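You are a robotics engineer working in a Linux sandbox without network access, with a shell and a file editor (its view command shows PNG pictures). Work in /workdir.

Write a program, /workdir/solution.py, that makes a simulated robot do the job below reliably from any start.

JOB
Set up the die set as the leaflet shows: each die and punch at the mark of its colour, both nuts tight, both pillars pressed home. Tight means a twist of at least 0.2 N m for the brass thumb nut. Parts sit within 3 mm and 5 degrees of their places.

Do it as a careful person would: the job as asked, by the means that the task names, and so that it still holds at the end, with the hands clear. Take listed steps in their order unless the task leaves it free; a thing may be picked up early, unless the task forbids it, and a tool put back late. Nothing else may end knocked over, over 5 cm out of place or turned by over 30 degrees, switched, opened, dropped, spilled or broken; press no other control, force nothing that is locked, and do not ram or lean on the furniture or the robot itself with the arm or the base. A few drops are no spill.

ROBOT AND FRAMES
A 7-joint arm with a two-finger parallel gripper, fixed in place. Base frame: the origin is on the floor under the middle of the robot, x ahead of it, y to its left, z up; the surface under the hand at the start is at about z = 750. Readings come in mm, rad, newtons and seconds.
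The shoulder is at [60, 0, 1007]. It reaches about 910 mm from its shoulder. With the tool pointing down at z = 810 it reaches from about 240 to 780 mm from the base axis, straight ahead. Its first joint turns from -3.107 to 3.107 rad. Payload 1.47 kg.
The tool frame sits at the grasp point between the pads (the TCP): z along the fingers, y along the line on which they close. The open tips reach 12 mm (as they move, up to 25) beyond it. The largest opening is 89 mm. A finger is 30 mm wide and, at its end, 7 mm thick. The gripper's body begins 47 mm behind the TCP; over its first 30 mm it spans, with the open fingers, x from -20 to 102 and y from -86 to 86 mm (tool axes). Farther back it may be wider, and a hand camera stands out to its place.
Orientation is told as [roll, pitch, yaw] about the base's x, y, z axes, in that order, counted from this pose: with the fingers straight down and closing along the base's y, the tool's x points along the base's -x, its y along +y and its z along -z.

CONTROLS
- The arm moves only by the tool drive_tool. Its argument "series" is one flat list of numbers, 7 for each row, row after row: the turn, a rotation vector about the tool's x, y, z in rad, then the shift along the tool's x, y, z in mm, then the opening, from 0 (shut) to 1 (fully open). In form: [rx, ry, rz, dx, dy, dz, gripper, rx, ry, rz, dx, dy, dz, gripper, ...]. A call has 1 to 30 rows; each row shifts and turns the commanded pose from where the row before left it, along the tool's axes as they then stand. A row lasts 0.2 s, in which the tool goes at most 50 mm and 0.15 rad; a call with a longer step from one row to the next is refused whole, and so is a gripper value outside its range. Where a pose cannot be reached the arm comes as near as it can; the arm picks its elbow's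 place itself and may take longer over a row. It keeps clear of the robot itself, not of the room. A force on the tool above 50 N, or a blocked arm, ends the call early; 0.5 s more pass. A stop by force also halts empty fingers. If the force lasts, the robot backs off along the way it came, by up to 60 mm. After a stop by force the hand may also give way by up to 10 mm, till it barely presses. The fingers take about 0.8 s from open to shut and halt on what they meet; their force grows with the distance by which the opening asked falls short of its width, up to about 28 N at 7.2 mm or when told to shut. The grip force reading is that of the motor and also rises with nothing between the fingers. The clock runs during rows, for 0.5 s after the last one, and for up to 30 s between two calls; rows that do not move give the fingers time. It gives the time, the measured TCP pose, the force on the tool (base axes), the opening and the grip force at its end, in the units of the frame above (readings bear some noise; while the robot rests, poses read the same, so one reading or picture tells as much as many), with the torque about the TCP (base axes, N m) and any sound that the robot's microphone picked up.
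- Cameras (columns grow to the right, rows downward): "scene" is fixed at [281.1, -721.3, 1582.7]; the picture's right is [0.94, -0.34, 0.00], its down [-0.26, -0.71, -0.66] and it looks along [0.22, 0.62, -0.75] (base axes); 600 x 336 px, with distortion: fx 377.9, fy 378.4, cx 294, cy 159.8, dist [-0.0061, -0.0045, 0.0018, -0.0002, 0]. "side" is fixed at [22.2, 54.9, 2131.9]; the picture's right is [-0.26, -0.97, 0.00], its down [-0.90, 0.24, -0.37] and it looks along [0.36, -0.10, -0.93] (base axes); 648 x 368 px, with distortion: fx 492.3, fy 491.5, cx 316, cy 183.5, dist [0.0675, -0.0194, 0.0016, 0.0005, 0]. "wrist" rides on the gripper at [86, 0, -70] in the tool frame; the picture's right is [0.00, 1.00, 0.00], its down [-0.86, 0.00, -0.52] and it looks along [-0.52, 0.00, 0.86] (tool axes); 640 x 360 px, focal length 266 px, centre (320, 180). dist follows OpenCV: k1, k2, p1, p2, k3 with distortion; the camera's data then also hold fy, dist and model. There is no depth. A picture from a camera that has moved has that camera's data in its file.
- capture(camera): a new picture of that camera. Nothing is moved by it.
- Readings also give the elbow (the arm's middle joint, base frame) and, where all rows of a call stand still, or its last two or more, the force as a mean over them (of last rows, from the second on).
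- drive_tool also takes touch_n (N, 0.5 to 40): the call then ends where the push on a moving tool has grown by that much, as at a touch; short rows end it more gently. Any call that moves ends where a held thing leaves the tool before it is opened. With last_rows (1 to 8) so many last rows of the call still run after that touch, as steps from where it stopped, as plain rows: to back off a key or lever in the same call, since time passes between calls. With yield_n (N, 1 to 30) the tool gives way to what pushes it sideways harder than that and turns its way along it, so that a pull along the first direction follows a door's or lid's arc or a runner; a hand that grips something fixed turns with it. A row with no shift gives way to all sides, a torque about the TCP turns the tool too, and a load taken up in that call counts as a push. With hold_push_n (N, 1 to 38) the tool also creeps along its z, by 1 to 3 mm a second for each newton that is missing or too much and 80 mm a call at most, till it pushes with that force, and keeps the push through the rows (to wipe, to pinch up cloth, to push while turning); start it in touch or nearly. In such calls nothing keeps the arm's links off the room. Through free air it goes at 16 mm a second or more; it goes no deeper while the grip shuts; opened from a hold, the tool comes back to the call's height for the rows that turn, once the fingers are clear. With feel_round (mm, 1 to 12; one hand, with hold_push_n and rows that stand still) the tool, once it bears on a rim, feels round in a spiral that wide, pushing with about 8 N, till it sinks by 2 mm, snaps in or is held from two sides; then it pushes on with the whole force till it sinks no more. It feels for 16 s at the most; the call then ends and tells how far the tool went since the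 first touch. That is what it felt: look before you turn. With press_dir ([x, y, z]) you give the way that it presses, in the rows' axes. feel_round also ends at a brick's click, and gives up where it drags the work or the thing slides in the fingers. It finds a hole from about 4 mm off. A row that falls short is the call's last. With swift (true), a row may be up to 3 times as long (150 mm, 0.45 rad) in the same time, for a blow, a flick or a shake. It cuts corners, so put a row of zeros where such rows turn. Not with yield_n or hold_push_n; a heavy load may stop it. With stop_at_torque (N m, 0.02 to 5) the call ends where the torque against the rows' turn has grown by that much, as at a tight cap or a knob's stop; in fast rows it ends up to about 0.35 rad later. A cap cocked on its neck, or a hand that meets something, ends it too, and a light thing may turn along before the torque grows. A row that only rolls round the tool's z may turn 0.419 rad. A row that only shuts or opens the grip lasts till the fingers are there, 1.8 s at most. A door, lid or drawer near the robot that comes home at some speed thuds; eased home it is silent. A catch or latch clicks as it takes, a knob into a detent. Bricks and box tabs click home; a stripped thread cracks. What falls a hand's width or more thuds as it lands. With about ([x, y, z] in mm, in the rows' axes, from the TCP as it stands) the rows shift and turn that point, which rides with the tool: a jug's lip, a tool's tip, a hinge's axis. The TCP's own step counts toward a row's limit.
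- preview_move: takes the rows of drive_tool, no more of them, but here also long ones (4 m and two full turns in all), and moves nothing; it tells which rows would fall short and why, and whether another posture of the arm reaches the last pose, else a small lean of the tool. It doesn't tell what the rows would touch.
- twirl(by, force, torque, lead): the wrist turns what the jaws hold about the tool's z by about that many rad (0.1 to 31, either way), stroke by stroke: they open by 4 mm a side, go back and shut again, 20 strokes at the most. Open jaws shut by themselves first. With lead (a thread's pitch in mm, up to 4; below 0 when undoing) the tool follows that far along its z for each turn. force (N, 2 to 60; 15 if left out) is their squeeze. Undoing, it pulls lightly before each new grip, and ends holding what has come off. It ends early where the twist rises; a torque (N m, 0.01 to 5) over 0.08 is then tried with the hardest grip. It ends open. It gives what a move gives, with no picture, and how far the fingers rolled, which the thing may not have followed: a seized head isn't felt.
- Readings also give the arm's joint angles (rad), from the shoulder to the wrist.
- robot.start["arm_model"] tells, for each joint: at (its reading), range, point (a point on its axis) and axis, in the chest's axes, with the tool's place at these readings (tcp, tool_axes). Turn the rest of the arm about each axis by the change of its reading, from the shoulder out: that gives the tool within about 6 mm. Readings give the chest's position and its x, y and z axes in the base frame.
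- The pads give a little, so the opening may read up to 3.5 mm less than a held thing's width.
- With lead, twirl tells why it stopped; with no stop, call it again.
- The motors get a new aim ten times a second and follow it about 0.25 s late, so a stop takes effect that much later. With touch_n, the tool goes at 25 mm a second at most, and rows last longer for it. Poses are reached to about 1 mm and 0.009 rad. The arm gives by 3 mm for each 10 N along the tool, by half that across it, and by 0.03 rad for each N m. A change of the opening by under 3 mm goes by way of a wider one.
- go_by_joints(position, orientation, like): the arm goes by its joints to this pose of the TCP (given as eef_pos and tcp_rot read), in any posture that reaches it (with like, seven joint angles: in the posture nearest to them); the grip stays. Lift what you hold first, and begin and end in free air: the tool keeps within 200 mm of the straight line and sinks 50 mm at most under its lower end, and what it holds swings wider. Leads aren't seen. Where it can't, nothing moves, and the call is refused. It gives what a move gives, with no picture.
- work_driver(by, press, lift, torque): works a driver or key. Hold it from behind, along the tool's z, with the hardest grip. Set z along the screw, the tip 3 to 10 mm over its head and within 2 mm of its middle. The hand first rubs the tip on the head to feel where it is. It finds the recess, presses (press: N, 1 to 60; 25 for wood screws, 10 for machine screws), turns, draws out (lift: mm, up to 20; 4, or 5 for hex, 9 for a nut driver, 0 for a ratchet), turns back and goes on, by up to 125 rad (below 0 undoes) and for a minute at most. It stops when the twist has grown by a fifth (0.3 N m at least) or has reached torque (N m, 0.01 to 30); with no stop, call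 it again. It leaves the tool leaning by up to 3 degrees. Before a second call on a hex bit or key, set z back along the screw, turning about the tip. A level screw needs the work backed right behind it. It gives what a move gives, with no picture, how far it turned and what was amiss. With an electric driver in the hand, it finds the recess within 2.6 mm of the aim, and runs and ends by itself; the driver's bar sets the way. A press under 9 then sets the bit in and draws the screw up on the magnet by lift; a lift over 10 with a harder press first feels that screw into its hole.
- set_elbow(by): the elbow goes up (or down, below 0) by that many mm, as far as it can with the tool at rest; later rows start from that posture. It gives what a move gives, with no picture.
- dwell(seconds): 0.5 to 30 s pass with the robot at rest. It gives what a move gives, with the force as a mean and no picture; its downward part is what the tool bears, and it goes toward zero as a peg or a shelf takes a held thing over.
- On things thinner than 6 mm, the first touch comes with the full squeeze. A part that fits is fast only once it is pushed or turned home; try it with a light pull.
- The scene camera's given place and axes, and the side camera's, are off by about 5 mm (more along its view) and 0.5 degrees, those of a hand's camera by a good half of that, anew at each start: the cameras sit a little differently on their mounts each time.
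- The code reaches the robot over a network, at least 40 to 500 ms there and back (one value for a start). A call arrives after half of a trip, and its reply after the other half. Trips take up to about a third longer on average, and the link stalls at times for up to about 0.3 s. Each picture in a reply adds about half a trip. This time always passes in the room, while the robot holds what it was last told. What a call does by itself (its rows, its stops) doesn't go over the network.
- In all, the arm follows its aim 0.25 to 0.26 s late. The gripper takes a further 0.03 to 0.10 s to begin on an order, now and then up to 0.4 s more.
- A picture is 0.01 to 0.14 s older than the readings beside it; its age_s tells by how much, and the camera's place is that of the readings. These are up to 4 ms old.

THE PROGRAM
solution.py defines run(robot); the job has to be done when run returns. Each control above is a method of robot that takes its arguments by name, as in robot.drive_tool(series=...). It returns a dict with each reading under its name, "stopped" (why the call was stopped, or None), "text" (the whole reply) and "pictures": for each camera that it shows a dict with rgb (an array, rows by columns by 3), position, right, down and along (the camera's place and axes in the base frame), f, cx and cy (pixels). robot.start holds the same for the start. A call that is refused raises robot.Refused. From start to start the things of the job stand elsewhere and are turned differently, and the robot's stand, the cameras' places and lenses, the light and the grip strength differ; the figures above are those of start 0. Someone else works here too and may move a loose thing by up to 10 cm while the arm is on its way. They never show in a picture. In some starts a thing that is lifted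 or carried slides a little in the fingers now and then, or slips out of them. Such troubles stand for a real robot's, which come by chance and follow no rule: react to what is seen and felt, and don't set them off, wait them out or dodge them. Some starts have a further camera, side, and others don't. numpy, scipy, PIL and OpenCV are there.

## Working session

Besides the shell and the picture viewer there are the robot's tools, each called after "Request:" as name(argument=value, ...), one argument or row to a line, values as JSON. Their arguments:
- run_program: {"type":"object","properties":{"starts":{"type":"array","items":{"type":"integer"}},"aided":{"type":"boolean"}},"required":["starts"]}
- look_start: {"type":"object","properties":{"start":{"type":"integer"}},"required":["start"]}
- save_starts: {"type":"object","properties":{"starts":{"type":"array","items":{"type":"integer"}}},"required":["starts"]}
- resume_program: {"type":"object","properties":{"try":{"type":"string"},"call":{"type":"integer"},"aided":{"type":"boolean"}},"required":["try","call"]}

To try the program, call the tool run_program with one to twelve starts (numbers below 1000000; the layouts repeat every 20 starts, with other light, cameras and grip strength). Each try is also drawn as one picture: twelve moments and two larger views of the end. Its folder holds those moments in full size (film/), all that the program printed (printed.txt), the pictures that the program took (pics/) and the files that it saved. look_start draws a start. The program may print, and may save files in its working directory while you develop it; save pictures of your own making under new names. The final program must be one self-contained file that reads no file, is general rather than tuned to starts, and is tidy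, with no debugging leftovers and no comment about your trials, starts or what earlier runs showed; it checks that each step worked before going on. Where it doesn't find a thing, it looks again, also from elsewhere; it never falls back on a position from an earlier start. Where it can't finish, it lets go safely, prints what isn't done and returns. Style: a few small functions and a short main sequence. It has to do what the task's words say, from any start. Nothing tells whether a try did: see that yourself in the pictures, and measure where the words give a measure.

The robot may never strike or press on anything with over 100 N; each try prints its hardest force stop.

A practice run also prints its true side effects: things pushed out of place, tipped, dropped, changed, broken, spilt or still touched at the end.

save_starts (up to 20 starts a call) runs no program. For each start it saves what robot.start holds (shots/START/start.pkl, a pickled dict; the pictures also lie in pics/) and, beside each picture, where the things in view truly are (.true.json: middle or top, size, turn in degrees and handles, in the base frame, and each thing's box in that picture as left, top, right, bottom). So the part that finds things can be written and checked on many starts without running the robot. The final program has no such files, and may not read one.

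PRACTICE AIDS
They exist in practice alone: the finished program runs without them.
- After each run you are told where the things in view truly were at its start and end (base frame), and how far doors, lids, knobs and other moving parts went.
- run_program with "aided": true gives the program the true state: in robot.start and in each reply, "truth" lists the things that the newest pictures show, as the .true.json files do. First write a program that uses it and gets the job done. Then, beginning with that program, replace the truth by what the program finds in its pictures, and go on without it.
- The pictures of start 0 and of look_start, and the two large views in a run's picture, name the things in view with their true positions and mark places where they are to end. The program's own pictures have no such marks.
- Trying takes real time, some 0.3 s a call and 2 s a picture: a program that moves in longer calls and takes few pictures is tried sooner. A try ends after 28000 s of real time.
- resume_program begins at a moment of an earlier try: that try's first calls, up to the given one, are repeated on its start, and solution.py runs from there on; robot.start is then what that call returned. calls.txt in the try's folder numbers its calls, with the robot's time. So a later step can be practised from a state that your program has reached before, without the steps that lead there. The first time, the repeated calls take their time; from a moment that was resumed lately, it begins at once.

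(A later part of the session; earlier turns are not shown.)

Request:
run_program(
  starts=[61,82,63,65,69,71,72,74,75,76,77],
)

```text
start 61: the program ran to its end; ended at 2077 s after 1000 calls; force stops 0; side effects: none; picture: runs/023_start61/film.png
truly, at the start (base frame, mm): red die middle [474.0, 359.0, 777.0], turned 79.0 degrees; stripper sleeve middle [499.0, 476.0, 762.0], turned -96.0 degrees; red punch middle [629.0, 327.0, 771.0], turned 14.0 degrees; yellow die middle [441.0, 245.0, 762.0], turned -89.0 degrees; stripper sleeve middle [738.0, 399.0, 774.0], turned -175.0 degrees; yellow punch middle [690.0, 452.0, 788.0], turned -54.0 degrees; green die middle [580.0, 450.0, 777.0], turned -83.0 degrees; stripper sleeve middle [446.0, 86.0, 762.0], turned 119.0 degrees; green punch middle [673.0, 258.0, 788.0], turned -36.0 degrees; blue die middle [508.0, 315.0, 777.0], turned -74.0 degrees; stripper sleeve middle [440.0, 313.0, 762.0], turned 156.0 degrees; blue punch middle [675.0, 362.0, 788.0], turned 28.0 degrees; guide plate middle [524.0, -227.0, 778.0], turned -90.0 degrees; spacer ring middle [442.0, -40.0, 759.0], turned 94.0 degrees; spacer ring middle [747.0, -98.0, 771.0], turned 93.0 degrees; striker plate middle [524.0, 55.0, 791.0], turned -90.0 degrees
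truly, at the end (base frame, mm): red die middle [663.0, 109.0, 783.0], turned 3.0 degrees; stripper sleeve middle [663.0, 1.0, 828.0], turned -100.0 degrees; red punch middle [662.0, 109.0, 827.0], turned -173.0 degrees; stripper sleeve middle [663.0, 37.0, 828.0], turned 103.0 degrees; yellow punch middle [662.0, 73.0, 827.0], turned -155.0 degrees; green die middle [663.0, 37.0, 783.0], turned -161.0 degrees; stripper sleeve middle [662.0, 73.0, 828.0], turned 161.0 degrees; green punch middle [663.0, 37.0, 827.0], turned -108.0 degrees; blue die middle [662.0, 1.0, 783.0], turned -155.0 degrees; stripper sleeve middle [663.0, 109.0, 828.0], turned 65.0 degrees; blue punch middle [662.0, 1.0, 827.0], turned -82.0 degrees; guide plate middle [662.0, 55.0, 812.0], turned -90.0 degrees; spacer ring middle [663.0, 143.0, 795.0], turned 4.0 degrees; spacer ring middle [662.0, -32.0, 795.0], turned 22.0 degrees; striker plate middle [663.0, 55.0, 875.0], turned 90.0 degrees; brass thumb nut middle [662.0, 143.0, 823.0], turned -85.0 degrees
yellow die: stopped in row 9: the held thing left the tool; the commanded pose is now the measured one
guide plate: stopped in row 2: the held thing left the tool; the commanded pose is now the measured one
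sleeve: the arm fell short
sleeve: the arm fell short
sleeve: the arm fell short
sleeve: the arm fell short
sleeve: the arm fell short
sleeve: the arm fell short
sleeve: the arm fell short
The die set is put together.

start 82: the program ran to its end; ended at 2220 s after 910 calls; force stops 0; side effects: none; picture: runs/023_start82/film.png
truly, at the start (base frame, mm): red die middle [475.0, 277.0, 777.0], turned 166.0 degrees; stripper sleeve middle [675.0, 425.0, 762.0], turned -78.0 degrees; red punch middle [697.0, 260.0, 788.0], turned -90.0 degrees; yellow die middle [442.0, 150.0, 765.0], turned -163.0 degrees; stripper sleeve middle [743.0, 213.0, 774.0], turned -44.0 degrees; yellow punch middle [578.0, 419.0, 776.0], turned 93.0 degrees; green die middle [481.0, 378.0, 777.0], turned -146.0 degrees; stripper sleeve middle [473.0, 316.0, 774.0], turned -94.0 degrees; green punch middle [697.0, 205.0, 788.0], turned -90.0 degrees; blue die middle [527.0, 260.0, 777.0], turned -90.0 degrees; stripper sleeve middle [781.0, 411.0, 762.0], turned -123.0 degrees; blue punch middle [697.0, 315.0, 788.0], turned -90.0 degrees; guide plate middle [524.0, -277.0, 778.0], turned -90.0 degrees; spacer ring middle [767.0, -225.0, 759.0], turned 37.0 degrees; spacer ring middle [446.0, -167.0, 759.0], turned 8.0 degrees; striker plate middle [524.0, 5.0, 791.0], turned -90.0 degrees
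truly, at the end (base frame, mm): red die middle [662.0, 58.0, 783.0], turned 168.0 degrees; stripper sleeve middle [662.0, 22.0, 828.0], turned 122.0 degrees; red punch middle [661.0, 59.0, 827.0], turned -114.0 degrees; stripper sleeve middle [662.0, -13.0, 828.0], turned 23.0 degrees; yellow punch middle [662.0, 23.0, 827.0], turned 17.0 degrees; green die middle [662.0, -13.0, 783.0], turned 133.0 degrees; stripper sleeve middle [662.0, -49.0, 828.0], turned -7.0 degrees; green punch middle [662.0, -13.0, 827.0], turned -156.0 degrees; blue die middle [662.0, -49.0, 783.0], turned -161.0 degrees; stripper sleeve middle [662.0, 59.0, 828.0], turned 132.0 degrees; blue punch middle [662.0, -50.0, 827.0], turned 173.0 degrees; guide plate middle [662.0, 5.0, 812.0], turned -90.0 degrees; spacer ring middle [662.0, -84.0, 795.0], turned -25.0 degrees; spacer ring middle [663.0, 93.0, 795.0], turned -71.0 degrees; striker plate middle [662.0, 5.0, 875.0], turned -90.0 degrees; brass thumb nut middle [662.0, 93.0, 823.0], turned -110.0 degrees
nut: stopped in row 8: the held thing left the tool; the commanded pose is now the measured one
The die set is put together.

start 63: the program ran to its end; ended at 3048 s after 1669 calls; force stops 0; side effects: none; picture: runs/023_start63/film.png
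truly, at the start (base frame, mm): red die middle [563.0, 199.0, 777.0], turned 52.0 degrees; stripper sleeve middle [581.0, -107.0, 774.0], turned 89.0 degrees; red punch middle [697.0, 160.0, 788.0], turned -90.0 degrees; yellow die middle [472.0, 62.0, 777.0], turned 67.0 degrees; stripper sleeve middle [579.0, 24.0, 774.0], turned 71.0 degrees; yellow punch middle [628.0, 333.0, 764.0], turned 171.0 degrees; green die middle [562.0, 326.0, 765.0], turned 178.0 degrees; stripper sleeve middle [766.0, 324.0, 760.0], turned 150.0 degrees; green punch middle [723.0, 112.0, 788.0], turned -121.0 degrees; blue die middle [534.0, 134.0, 777.0], turned -113.0 degrees; stripper sleeve middle [535.0, 83.0, 774.0], turned -86.0 degrees; blue punch middle [652.0, 189.0, 788.0], turned 89.0 degrees; guide plate middle [524.0, -377.0, 778.0], turned -90.0 degrees; spacer ring middle [751.0, -355.0, 771.0], turned 65.0 degrees; spacer ring middle [476.0, -45.0, 771.0], turned 5.0 degrees; striker plate middle [524.0, -95.0, 791.0], turned -90.0 degrees
truly, at the end (base frame, mm): red die middle [662.0, -41.0, 783.0], turned -7.0 degrees; stripper sleeve middle [581.0, -107.0, 774.0], turned 89.0 degrees; red punch middle [697.0, 160.0, 788.0], turned -90.0 degrees; yellow die middle [662.0, -77.0, 783.0], turned -15.0 degrees; stripper sleeve middle [579.0, 24.0, 774.0], turned 71.0 degrees; yellow punch middle [628.0, 333.0, 764.0], turned 171.0 degrees; green die middle [662.0, -113.0, 783.0], turned 101.0 degrees; stripper sleeve middle [766.0, 324.0, 760.0], turned 150.0 degrees; green punch middle [723.0, 112.0, 788.0], turned -121.0 degrees; blue die middle [662.0, -150.0, 783.0], turned 169.0 degrees; stripper sleeve middle [535.0, 83.0, 774.0], turned -86.0 degrees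; blue punch middle [652.0, 189.0, 788.0], turned 89.0 degrees; guide plate middle [662.0, -95.0, 812.0], turned -90.0 degrees; spacer ring middle [662.0, -184.0, 795.0], turned 65.0 degrees; spacer ring middle [663.0, -7.0, 795.0], turned 84.0 degrees; striker plate middle [524.0, -95.0, 791.0], turned -90.0 degrees
pillar: it would not go in
pillar: it is not to be found
pillar: it is not to be found
pillar: it is not to be found
pillar: it is not to be found
pillar: it is not to be found
pillar: it is not to be found
pillar: it is not to be found
pillar: it is not to be found
Not done: pillar, sleeve, sleeve, sleeve, sleeve, red punch, yellow punch, green punch, blue punch, striker plate

start 65: the program ran to its end; ended at 2340 s after 1020 calls; force stops 0; side effects: none; picture: runs/023_start65/film.png
truly, at the start (base frame, mm): red die middle [567.0, 248.0, 777.0], turned -16.0 degrees; stripper sleeve middle [738.0, 252.0, 774.0], turned -138.0 degrees; red punch middle [645.0, 166.0, 771.0], turned 62.0 degrees; yellow die middle [499.0, 127.0, 777.0], turned 105.0 degrees; stripper sleeve middle [581.0, 41.0, 774.0], turned 98.0 degrees; yellow punch middle [587.0, 299.0, 788.0], turned 102.0 degrees; green die middle [544.0, 388.0, 765.0], turned 166.0 degrees; stripper sleeve middle [769.0, 299.0, 762.0], turned 5.0 degrees; green punch middle [730.0, 134.0, 788.0], turned 17.0 degrees; blue die middle [431.0, 225.0, 762.0], turned 90.0 degrees; stripper sleeve middle [725.0, 367.0, 762.0], turned -100.0 degrees; blue punch middle [658.0, 278.0, 788.0], turned 45.0 degrees; guide plate middle [524.0, -327.0, 778.0], turned -90.0 degrees; spacer ring middle [731.0, -242.0, 771.0], turned -177.0 degrees; spacer ring middle [445.0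, -341.0, 759.0], turned 84.0 degrees; striker plate middle [524.0, -45.0, 791.0], turned -90.0 degrees
truly, at the end (base frame, mm): red die middle [662.0, 9.0, 783.0], turned -72.0 degrees; stripper sleeve middle [662.0, -63.0, 828.0], turned 155.0 degrees; red punch middle [662.0, 9.0, 827.0], turned 159.0 degrees; yellow die middle [662.0, -27.0, 783.0], turned 24.0 degrees; stripper sleeve middle [663.0, 9.0, 828.0], turned -176.0 degrees; yellow punch middle [662.0, -28.0, 827.0], turned 175.0 degrees; green die middle [662.0, -63.0, 783.0], turned 91.0 degrees; stripper sleeve middle [662.0, -27.0, 828.0], turned -44.0 degrees; green punch middle [663.0, -63.0, 827.0], turned -59.0 degrees; blue die middle [662.0, -99.0, 783.0], turned 170.0 degrees; stripper sleeve middle [662.0, -99.0, 828.0], turned 74.0 degrees; blue punch middle [662.0, -99.0, 827.0], turned 133.0 degrees; guide plate middle [662.0, -45.0, 812.0], turned -90.0 degrees; spacer ring middle [662.0, -134.0, 795.0], turned 157.0 degrees; spacer ring middle [662.0, 43.0, 795.0], turned 22.0 degrees; striker plate middle [662.0, -45.0, 875.0], turned -90.0 degrees
blue die: the grip missed
nut: stopped in row 5: the held thing left the tool; the commanded pose is now the measured one
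blue punch: stopped in row 8: the held thing left the tool; the commanded pose is now the measured one
The die set is put together.

start 69: the program ran to its end; ended at 2149 s after 939 calls; force stops 0; side effects: none; picture: runs/023_start69/film.png
truly, at the start (base frame, mm): red die middle [527.0, 215.0, 777.0], turned -90.0 degrees; stripper sleeve middle [781.0, 238.0, 760.0], turned 91.0 degrees; red punch middle [646.0, 177.0, 771.0], turned -84.0 degrees; yellow die middle [469.0, 119.0, 777.0], turned -162.0 degrees; stripper sleeve middle [479.0, 169.0, 774.0], turned -113.0 degrees; yellow punch middle [749.0, 337.0, 776.0], turned 178.0 degrees; green die middle [479.0, 241.0, 777.0], turned 127.0 degrees; stripper sleeve middle [581.0, 10.0, 774.0], turned -85.0 degrees; green punch middle [724.0, 96.0, 788.0], turned 103.0 degrees; blue die middle [527.0, 160.0, 777.0], turned -90.0 degrees; stripper sleeve middle [645.0, 287.0, 774.0], turned 142.0 degrees; blue punch middle [662.0, 224.0, 788.0], turned -152.0 degrees; guide plate middle [524.0, -377.0, 778.0], turned -90.0 degrees; spacer ring middle [655.0, -278.0, 771.0], turned -167.0 degrees; spacer ring middle [474.0, -151.0, 771.0], turned 107.0 degrees; striker plate middle [524.0, -95.0, 791.0], turned -90.0 degrees
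truly, at the end (base frame, mm): red die middle [663.0, -41.0, 783.0], turned -148.0 degrees; stripper sleeve middle [662.0, -113.0, 828.0], turned -106.0 degrees; red punch middle [662.0, -41.0, 827.0], turned -178.0 degrees; yellow die middle [663.0, -77.0, 783.0], turned -93.0 degrees; stripper sleeve middle [662.0, -77.0, 828.0], turned 179.0 degrees; yellow punch middle [662.0, -77.0, 827.0], turned -129.0 degrees; green die middle [662.0, -113.0, 783.0], turned 42.0 degrees; stripper sleeve middle [662.0, -41.0, 828.0], turned -46.0 degrees; green punch middle [662.0, -113.0, 827.0], turned 24.0 degrees; blue die middle [663.0, -149.0, 783.0], turned -167.0 degrees; stripper sleeve middle [662.0, -149.0, 828.0], turned 52.0 degrees; blue punch middle [662.0, -149.0, 827.0], turned 130.0 degrees; guide plate middle [662.0, -96.0, 812.0], turned -90.0 degrees; spacer ring middle [662.0, -7.0, 795.0], turned 112.0 degrees; spacer ring middle [663.0, -183.0, 795.0], turned 23.0 degrees; striker plate middle [663.0, -95.0, 875.0], turned -90.0 degrees
sleeve: stopped in row 16: the held thing left the tool; the commanded pose is now the measured one
sleeve: the grip missed
The die set is put together.

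start 71: the program ran to its end; ended at 1768 s after 868 calls; force stops 0; side effects: none; picture: runs/023_start71/film.png
truly, at the start (base frame, mm): red die middle [648.0, 194.0, 777.0], turned 77.0 degrees; stripper sleeve middle [577.0, 254.0, 774.0], turned -46.0 degrees; red punch middle [728.0, 122.0, 771.0], turned -171.0 degrees; yellow die middle [435.0, 71.0, 762.0], turned 88.0 degrees; stripper sleeve middle [468.0, 14.0, 774.0], turned 55.0 degrees; yellow punch middle [687.0, 328.0, 776.0], turned -61.0 degrees; green die middle [510.0, 258.0, 777.0], turned 116.0 degrees; stripper sleeve middle [469.0, -77.0, 774.0], turned -126.0 degrees; green punch middle [735.0, 50.0, 788.0], turned -88.0 degrees; blue die middle [547.0, 95.0, 777.0], turned 93.0 degrees; stripper sleeve middle [573.0, 324.0, 762.0], turned -146.0 degrees; blue punch middle [697.0, 215.0, 788.0], turned -90.0 degrees; guide plate middle [524.0, -377.0, 778.0], turned -90.0 degrees; spacer ring middle [739.0, -149.0, 771.0], turned -147.0 degrees; spacer ring middle [584.0, -249.0, 771.0], turned -87.0 degrees; striker plate middle [524.0, -95.0, 791.0], turned -90.0 degrees
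truly, at the end (base frame, mm): red die middle [662.0, -42.0, 783.0], turned -6.0 degrees; stripper sleeve middle [662.0, -149.0, 828.0], turned 42.0 degrees; red punch middle [662.0, -41.0, 827.0], turned -98.0 degrees; yellow die middle [662.0, -77.0, 783.0], turned -53.0 degrees; stripper sleeve middle [662.0, -77.0, 828.0], turned 123.0 degrees; yellow punch middle [662.0, -77.0, 827.0], turned -141.0 degrees; green die middle [662.0, -113.0, 783.0], turned 43.0 degrees; stripper sleeve middle [662.0, -42.0, 828.0], turned 142.0 degrees; green punch middle [662.0, -113.0, 827.0], turned -22.0 degrees; blue die middle [662.0, -149.0, 783.0], turned 19.0 degrees; stripper sleeve middle [662.0, -113.0, 828.0], turned 68.0 degrees; blue punch middle [662.0, -150.0, 827.0], turned -174.0 degrees; guide plate middle [662.0, -96.0, 812.0], turned -90.0 degrees; spacer ring middle [662.0, -184.0, 795.0], turned 127.0 degrees; spacer ring middle [663.0, -8.0, 795.0], turned -174.0 degrees; striker plate middle [662.0, -95.0, 875.0], turned -90.0 degrees
The die set is put together.

start 72: the program ran to its end; ended at 3326 s after 1527 calls; force stops 0; side effects: none; picture: runs/023_start72/film.png
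truly, at the start (base frame, mm): red die middle [527.0, 315.0, 777.0], turned -90.0 degrees; stripper sleeve middle [784.0, 333.0, 760.0], turned -94.0 degrees; red punch middle [660.0, 270.0, 771.0], turned 4.0 degrees; yellow die middle [446.0, 240.0, 765.0], turned -65.0 degrees; stripper sleeve middle [585.0, -38.0, 774.0], turned -1.0 degrees; yellow punch middle [584.0, 371.0, 788.0], turned -105.0 degrees; green die middle [439.0, 335.0, 762.0], turned 89.0 degrees; stripper sleeve middle [663.0, 434.0, 760.0], turned 10.0 degrees; green punch middle [697.0, 205.0, 788.0], turned -90.0 degrees; blue die middle [545.0, 275.0, 777.0], turned 95.0 degrees; stripper sleeve middle [487.0, 207.0, 774.0], turned -5.0 degrees; blue punch middle [697.0, 315.0, 788.0], turned -90.0 degrees; guide plate middle [524.0, -277.0, 778.0], turned -90.0 degrees; spacer ring middle [576.0, -129.0, 771.0], turned -74.0 degrees; spacer ring middle [427.0, -293.0, 759.0], turned -22.0 degrees; striker plate middle [524.0, 5.0, 791.0], turned -90.0 degrees
truly, at the end (base frame, mm): red die middle [662.0, 59.0, 783.0], turned 180.0 degrees; stripper sleeve middle [784.0, 333.0, 760.0], turned -94.0 degrees; red punch middle [660.0, 270.0, 771.0], turned 4.0 degrees; yellow die middle [663.0, 23.0, 783.0], turned -149.0 degrees; stripper sleeve middle [585.0, -38.0, 774.0], turned -1.0 degrees; yellow punch middle [584.0, 371.0, 788.0], turned -105.0 degrees; green die middle [663.0, -13.0, 783.0], turned -142.0 degrees; stripper sleeve middle [663.0, 434.0, 760.0], turned 10.0 degrees; green punch middle [697.0, 205.0, 788.0], turned -90.0 degrees; blue die middle [662.0, -49.0, 783.0], turned 14.0 degrees; stripper sleeve middle [487.0, 207.0, 774.0], turned -5.0 degrees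; blue punch middle [697.0, 315.0, 788.0], turned -90.0 degrees; guide plate middle [662.0, 4.0, 812.0], turned -90.0 degrees; spacer ring middle [663.0, -83.0, 795.0], turned -148.0 degrees; spacer ring middle [663.0, 93.0, 795.0], turned -112.0 degrees; striker plate middle [524.0, 5.0, 791.0], turned -90.0 degrees
green die: stopped in row 1: the held thing left the tool; the commanded pose is now the measured one
green die: stopped in row 24: the held thing left the tool; the commanded pose is now the measured one
pillar: it met something on the way down
pillar: there is no room to grip it
pillar: the fingers met something
pillar: the grip missed
pillar: the grip missed
pillar: it is not to be found
pillar: the grip missed
pillar: the grip missed
pillar: the grip missed
Not done: pillar, sleeve, sleeve, sleeve, sleeve, red punch, yellow punch, green punch, blue punch, striker plate

start 74: the program ran to its end; ended at 1879 s after 873 calls; force stops 0; side effects: none; picture: runs/023_start74/film.png
truly, at the start (base frame, mm): red die middle [515.0, 325.0, 777.0], turned -105.0 degrees; stripper sleeve middle [426.0, 125.0, 762.0], turned -107.0 degrees; red punch middle [737.0, 250.0, 771.0], turned -169.0 degrees; yellow die middle [433.0, 205.0, 763.0], turned 90.0 degrees; stripper sleeve middle [752.0, 371.0, 774.0], turned -43.0 degrees; yellow punch middle [590.0, 416.0, 776.0], turned 31.0 degrees; green die middle [523.0, 390.0, 777.0], turned -65.0 degrees; stripper sleeve middle [450.0, 301.0, 760.0], turned -90.0 degrees; green punch middle [738.0, 191.0, 788.0], turned 21.0 degrees; blue die middle [553.0, 271.0, 777.0], turned -138.0 degrees; stripper sleeve middle [427.0, 286.0, 762.0], turned -174.0 degrees; blue punch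 middle [669.0, 309.0, 788.0], turned -63.0 degrees; guide plate middle [524.0, -277.0, 778.0], turned -90.0 degrees; spacer ring middle [441.0, -115.0, 759.0], turned -93.0 degrees; spacer ring middle [654.0, -267.0, 771.0], turned 81.0 degrees; striker plate middle [444.0, -11.0, 781.0], turned -12.0 degrees
truly, at the end (base frame, mm): red die middle [662.0, 59.0, 783.0], turned 174.0 degrees; stripper sleeve middle [662.0, 59.0, 828.0], turned 158.0 degrees; red punch middle [662.0, 59.0, 827.0], turned 64.0 degrees; yellow die middle [662.0, 23.0, 783.0], turned 71.0 degrees; stripper sleeve middle [662.0, 23.0, 828.0], turned 3.0 degrees; yellow punch middle [662.0, 23.0, 827.0], turned -50.0 degrees; green die middle [662.0, -13.0, 783.0], turned -140.0 degrees; stripper sleeve middle [662.0, -49.0, 828.0], turned 149.0 degrees; green punch middle [662.0, -14.0, 827.0], turned -55.0 degrees; blue die middle [662.0, -49.0, 783.0], turned 147.0 degrees; stripper sleeve middle [662.0, -13.0, 828.0], turned 120.0 degrees; blue punch middle [662.0, -49.0, 827.0], turned -140.0 degrees; guide plate middle [662.0, 5.0, 812.0], turned -90.0 degrees; spacer ring middle [662.0, 93.0, 795.0], turned -147.0 degrees; spacer ring middle [662.0, -83.0, 795.0], turned -11.0 degrees; striker plate middle [662.0, 5.0, 875.0], turned -90.0 degrees
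The die set is put together.

start 75: the program ran to its end; ended at 2076 s after 1045 calls; force stops 0; side effects: none; picture: runs/023_start75/film.png
truly, at the start (base frame, mm): red die middle [527.0, 215.0, 777.0], turned -90.0 degrees; stripper sleeve middle [581.0, -89.0, 774.0], turned 76.0 degrees; red punch middle [697.0, 160.0, 788.0], turned -90.0 degrees; yellow die middle [436.0, 81.0, 763.0], turned -89.0 degrees; stripper sleeve middle [475.0, 163.0, 774.0], turned 16.0 degrees; yellow punch middle [728.0, 274.0, 788.0], turned -44.0 degrees; green die middle [435.0, 249.0, 762.0], turned -89.0 degrees; stripper sleeve middle [448.0, 297.0, 760.0], turned 88.0 degrees; green punch middle [674.0, 120.0, 788.0], turned 7.0 degrees; blue die middle [427.0, 163.0, 765.0], turned 159.0 degrees; stripper sleeve middle [544.0, 261.0, 774.0], turned -44.0 degrees; blue punch middle [673.0, 204.0, 788.0], turned -137.0 degrees; guide plate middle [524.0, -377.0, 778.0], turned -90.0 degrees; spacer ring middle [683.0, -287.0, 771.0], turned 145.0 degrees; spacer ring middle [455.0, -159.0, 759.0], turned -36.0 degrees; striker plate middle [524.0, -95.0, 791.0], turned -90.0 degrees
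truly, at the end (base frame, mm): red die middle [662.0, -41.0, 783.0], turned -174.0 degrees; red punch middle [662.0, -41.0, 827.0], turned -103.0 degrees; yellow die middle [662.0, -77.0, 783.0], turned -77.0 degrees; stripper sleeve middle [662.0, -41.0, 828.0], turned -70.0 degrees; yellow punch middle [663.0, -77.0, 827.0], turned -145.0 degrees; green die middle [662.0, -113.0, 783.0], turned -140.0 degrees; stripper sleeve middle [662.0, -149.0, 828.0], turned 110.0 degrees; green punch middle [662.0, -114.0, 827.0], turned -75.0 degrees; blue die middle [662.0, -149.0, 783.0], turned 83.0 degrees; stripper sleeve middle [662.0, -77.0, 828.0], turned 48.0 degrees; blue punch middle [662.0, -149.0, 827.0], turned 140.0 degrees; guide plate middle [663.0, -95.0, 812.0], turned -90.0 degrees; spacer ring middle [662.0, -183.0, 795.0], turned 94.0 degrees; spacer ring middle [662.0, -7.0, 795.0], turned -106.0 degrees; striker plate middle [663.0, -94.0, 875.0], turned -90.0 degrees; brass thumb nut middle [662.0, -183.0, 823.0], turned 170.0 degrees
yellow die: stopped in row 9: the held thing left the tool; the commanded pose is now the measured one
green die: stopped in row 13: the held thing left the tool; the commanded pose is now the measured one
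guide plate: stopped in row 5: the held thing left the tool; the commanded pose is now the measured one
The die set is put together.

start 76: the program ran to its end; ended at 2120 s after 992 calls; force stops 0; side effects: none; picture: runs/023_start76/film.png
truly, at the start (base frame, mm): red die middle [527.0, 265.0, 777.0], turned -90.0 degrees; stripper sleeve middle [476.0, -38.0, 774.0], turned -102.0 degrees; red punch middle [697.0, 210.0, 788.0], turned -90.0 degrees; yellow die middle [430.0, 162.0, 765.0], turned 23.0 degrees; stripper sleeve middle [775.0, 334.0, 762.0], turned 152.0 degrees; yellow punch middle [620.0, 331.0, 788.0], turned 41.0 degrees; green die middle [450.0, 283.0, 765.0], turned -156.0 degrees; stripper sleeve middle [575.0, 134.0, 774.0], turned -88.0 degrees; green punch middle [675.0, 132.0, 788.0], turned -61.0 degrees; blue die middle [552.0, 212.0, 777.0], turned 90.0 degrees; stripper sleeve middle [667.0, 379.0, 760.0], turned 4.0 degrees; blue punch middle [697.0, 265.0, 788.0], turned -90.0 degrees; guide plate middle [524.0, -327.0, 778.0], turned -90.0 degrees; spacer ring middle [772.0, -308.0, 759.0], turned -168.0 degrees; spacer ring middle [659.0, -275.0, 771.0], turned 5.0 degrees; striker plate middle [524.0, -45.0, 791.0], turned -90.0 degrees
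truly, at the end (base frame, mm): red die middle [662.0, 9.0, 783.0], turned -147.0 degrees; stripper sleeve middle [662.0, -64.0, 828.0], turned -179.0 degrees; red punch middle [662.0, 9.0, 827.0], turned -90.0 degrees; yellow die middle [662.0, -27.0, 783.0], turned -61.0 degrees; stripper sleeve middle [662.0, -27.0, 828.0], turned 78.0 degrees; yellow punch middle [662.0, -27.0, 827.0], turned -39.0 degrees; green die middle [662.0, -63.0, 783.0], turned 121.0 degrees; stripper sleeve middle [662.0, -99.0, 828.0], turned 3.0 degrees; green punch middle [662.0, -63.0, 827.0], turned -179.0 degrees; blue die middle [663.0, -99.0, 783.0], turned 13.0 degrees; stripper sleeve middle [662.0, 9.0, 828.0], turned -68.0 degrees; blue punch middle [662.0, -99.0, 827.0], turned 169.0 degrees; guide plate middle [662.0, -46.0, 812.0], turned -90.0 degrees; spacer ring middle [662.0, -133.0, 795.0], turned -158.0 degrees; spacer ring middle [662.0, 43.0, 795.0], turned 102.0 degrees; striker plate middle [662.0, -45.0, 875.0], turned -90.0 degrees
The die set is put together.

start 77: the program ran to its end; ended at 1964 s after 877 calls; force stops 0; side effects: none; picture: runs/023_start77/film.png
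truly, at the start (base frame, mm): red die middle [570.0, 367.0, 777.0], turned -179.0 degrees; stripper sleeve middle [440.0, 205.0, 762.0], turned -175.0 degrees; red punch middle [735.0, 323.0, 771.0], turned 17.0 degrees; yellow die middle [558.0, 243.0, 777.0], turned 110.0 degrees; stripper sleeve middle [483.0, 265.0, 774.0], turned 24.0 degrees; yellow punch middle [744.0, 488.0, 776.0], turned -165.0 degrees; green die middle [498.0, 449.0, 777.0], turned 100.0 degrees; stripper sleeve middle [611.0, 447.0, 774.0], turned -49.0 degrees; green punch middle [725.0, 233.0, 788.0], turned 110.0 degrees; blue die middle [527.0, 310.0, 777.0], turned -90.0 degrees; stripper sleeve middle [440.0, 411.0, 762.0], turned 56.0 degrees; blue punch middle [770.0, 386.0, 776.0], turned -128.0 degrees; guide plate middle [524.0, -227.0, 778.0], turned -90.0 degrees; spacer ring middle [772.0, -160.0, 759.0], turned 90.0 degrees; spacer ring middle [444.0, -165.0, 759.0], turned -135.0 degrees; striker plate middle [444.0, 59.0, 781.0], turned -5.0 degrees
truly, at the end (base frame, mm): red die middle [663.0, 109.0, 783.0], turned 125.0 degrees; red punch middle [662.0, 109.0, 827.0], turned 134.0 degrees; yellow die middle [662.0, 73.0, 783.0], turned -177.0 degrees; stripper sleeve middle [662.0, 72.0, 828.0], turned -42.0 degrees; yellow punch middle [662.0, 73.0, 827.0], turned 89.0 degrees; green die middle [662.0, 37.0, 783.0], turned 15.0 degrees; stripper sleeve middle [662.0, 109.0, 828.0], turned 147.0 degrees; green punch middle [662.0, 36.0, 827.0], turned 9.0 degrees; blue die middle [662.0, 1.0, 783.0], turned -25.0 degrees; stripper sleeve middle [662.0, 36.0, 828.0], turned -9.0 degrees; blue punch middle [662.0, 1.0, 827.0], turned -74.0 degrees; guide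 plate middle [662.0, 55.0, 812.0], turned -90.0 degrees; spacer ring middle [662.0, -33.0, 795.0], turned -122.0 degrees; spacer ring middle [662.0, 143.0, 795.0], turned 140.0 degrees; striker plate middle [662.0, 55.0, 875.0], turned -90.0 degrees; brass thumb nut middle [662.0, 143.0, 823.0], turned -89.0 degrees
The die set is put together.
```

```bash
cd /workdir && wc -l dev/p*.py && cat tmp/tr.sh tmp/lg.sh
```

```text
  225 dev/p1_arm.py
  163 dev/p2_kit.py
  185 dev/p3_see.py
  150 dev/p4_find.py
  164 dev/p5_plan.py
  190 dev/p6_cell.py
  206 dev/p7_job.py
 1283 total
#!/bin/bash
# tr.sh run pattern before after
grep -B${3:-4} -A${4:-1} -E "TROUBLE.*$2" runs/$1/log.txt | sed -e 's/ cpu[0-9]* wall[0-9]*//; s/stopped in row \([0-9]*\): the force on the tool changed.*/touch@\1/; s/stopped in row 10: it sank.*; /sank /; s/  */ /g' | cut -c1-170
#!/bin/bash
# lg.sh run t0 t1
awk -v a=$2 -v b=$3 '/^\[/{t=substr($1,2)+0} t>=a&&t<=b' runs/$1/log.txt | sed -e 's/ cpu[0-9]* wall[0-9]*//; s/stopped in row \([0-9]*\): the force on the tool changed.*/touch@\1/; s/stopped in row 10: it sank.*; /sank /; s/the tool went since the first touch//; s/  */ /g' | grep -v '^ trouble' | cut -c1-150
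```

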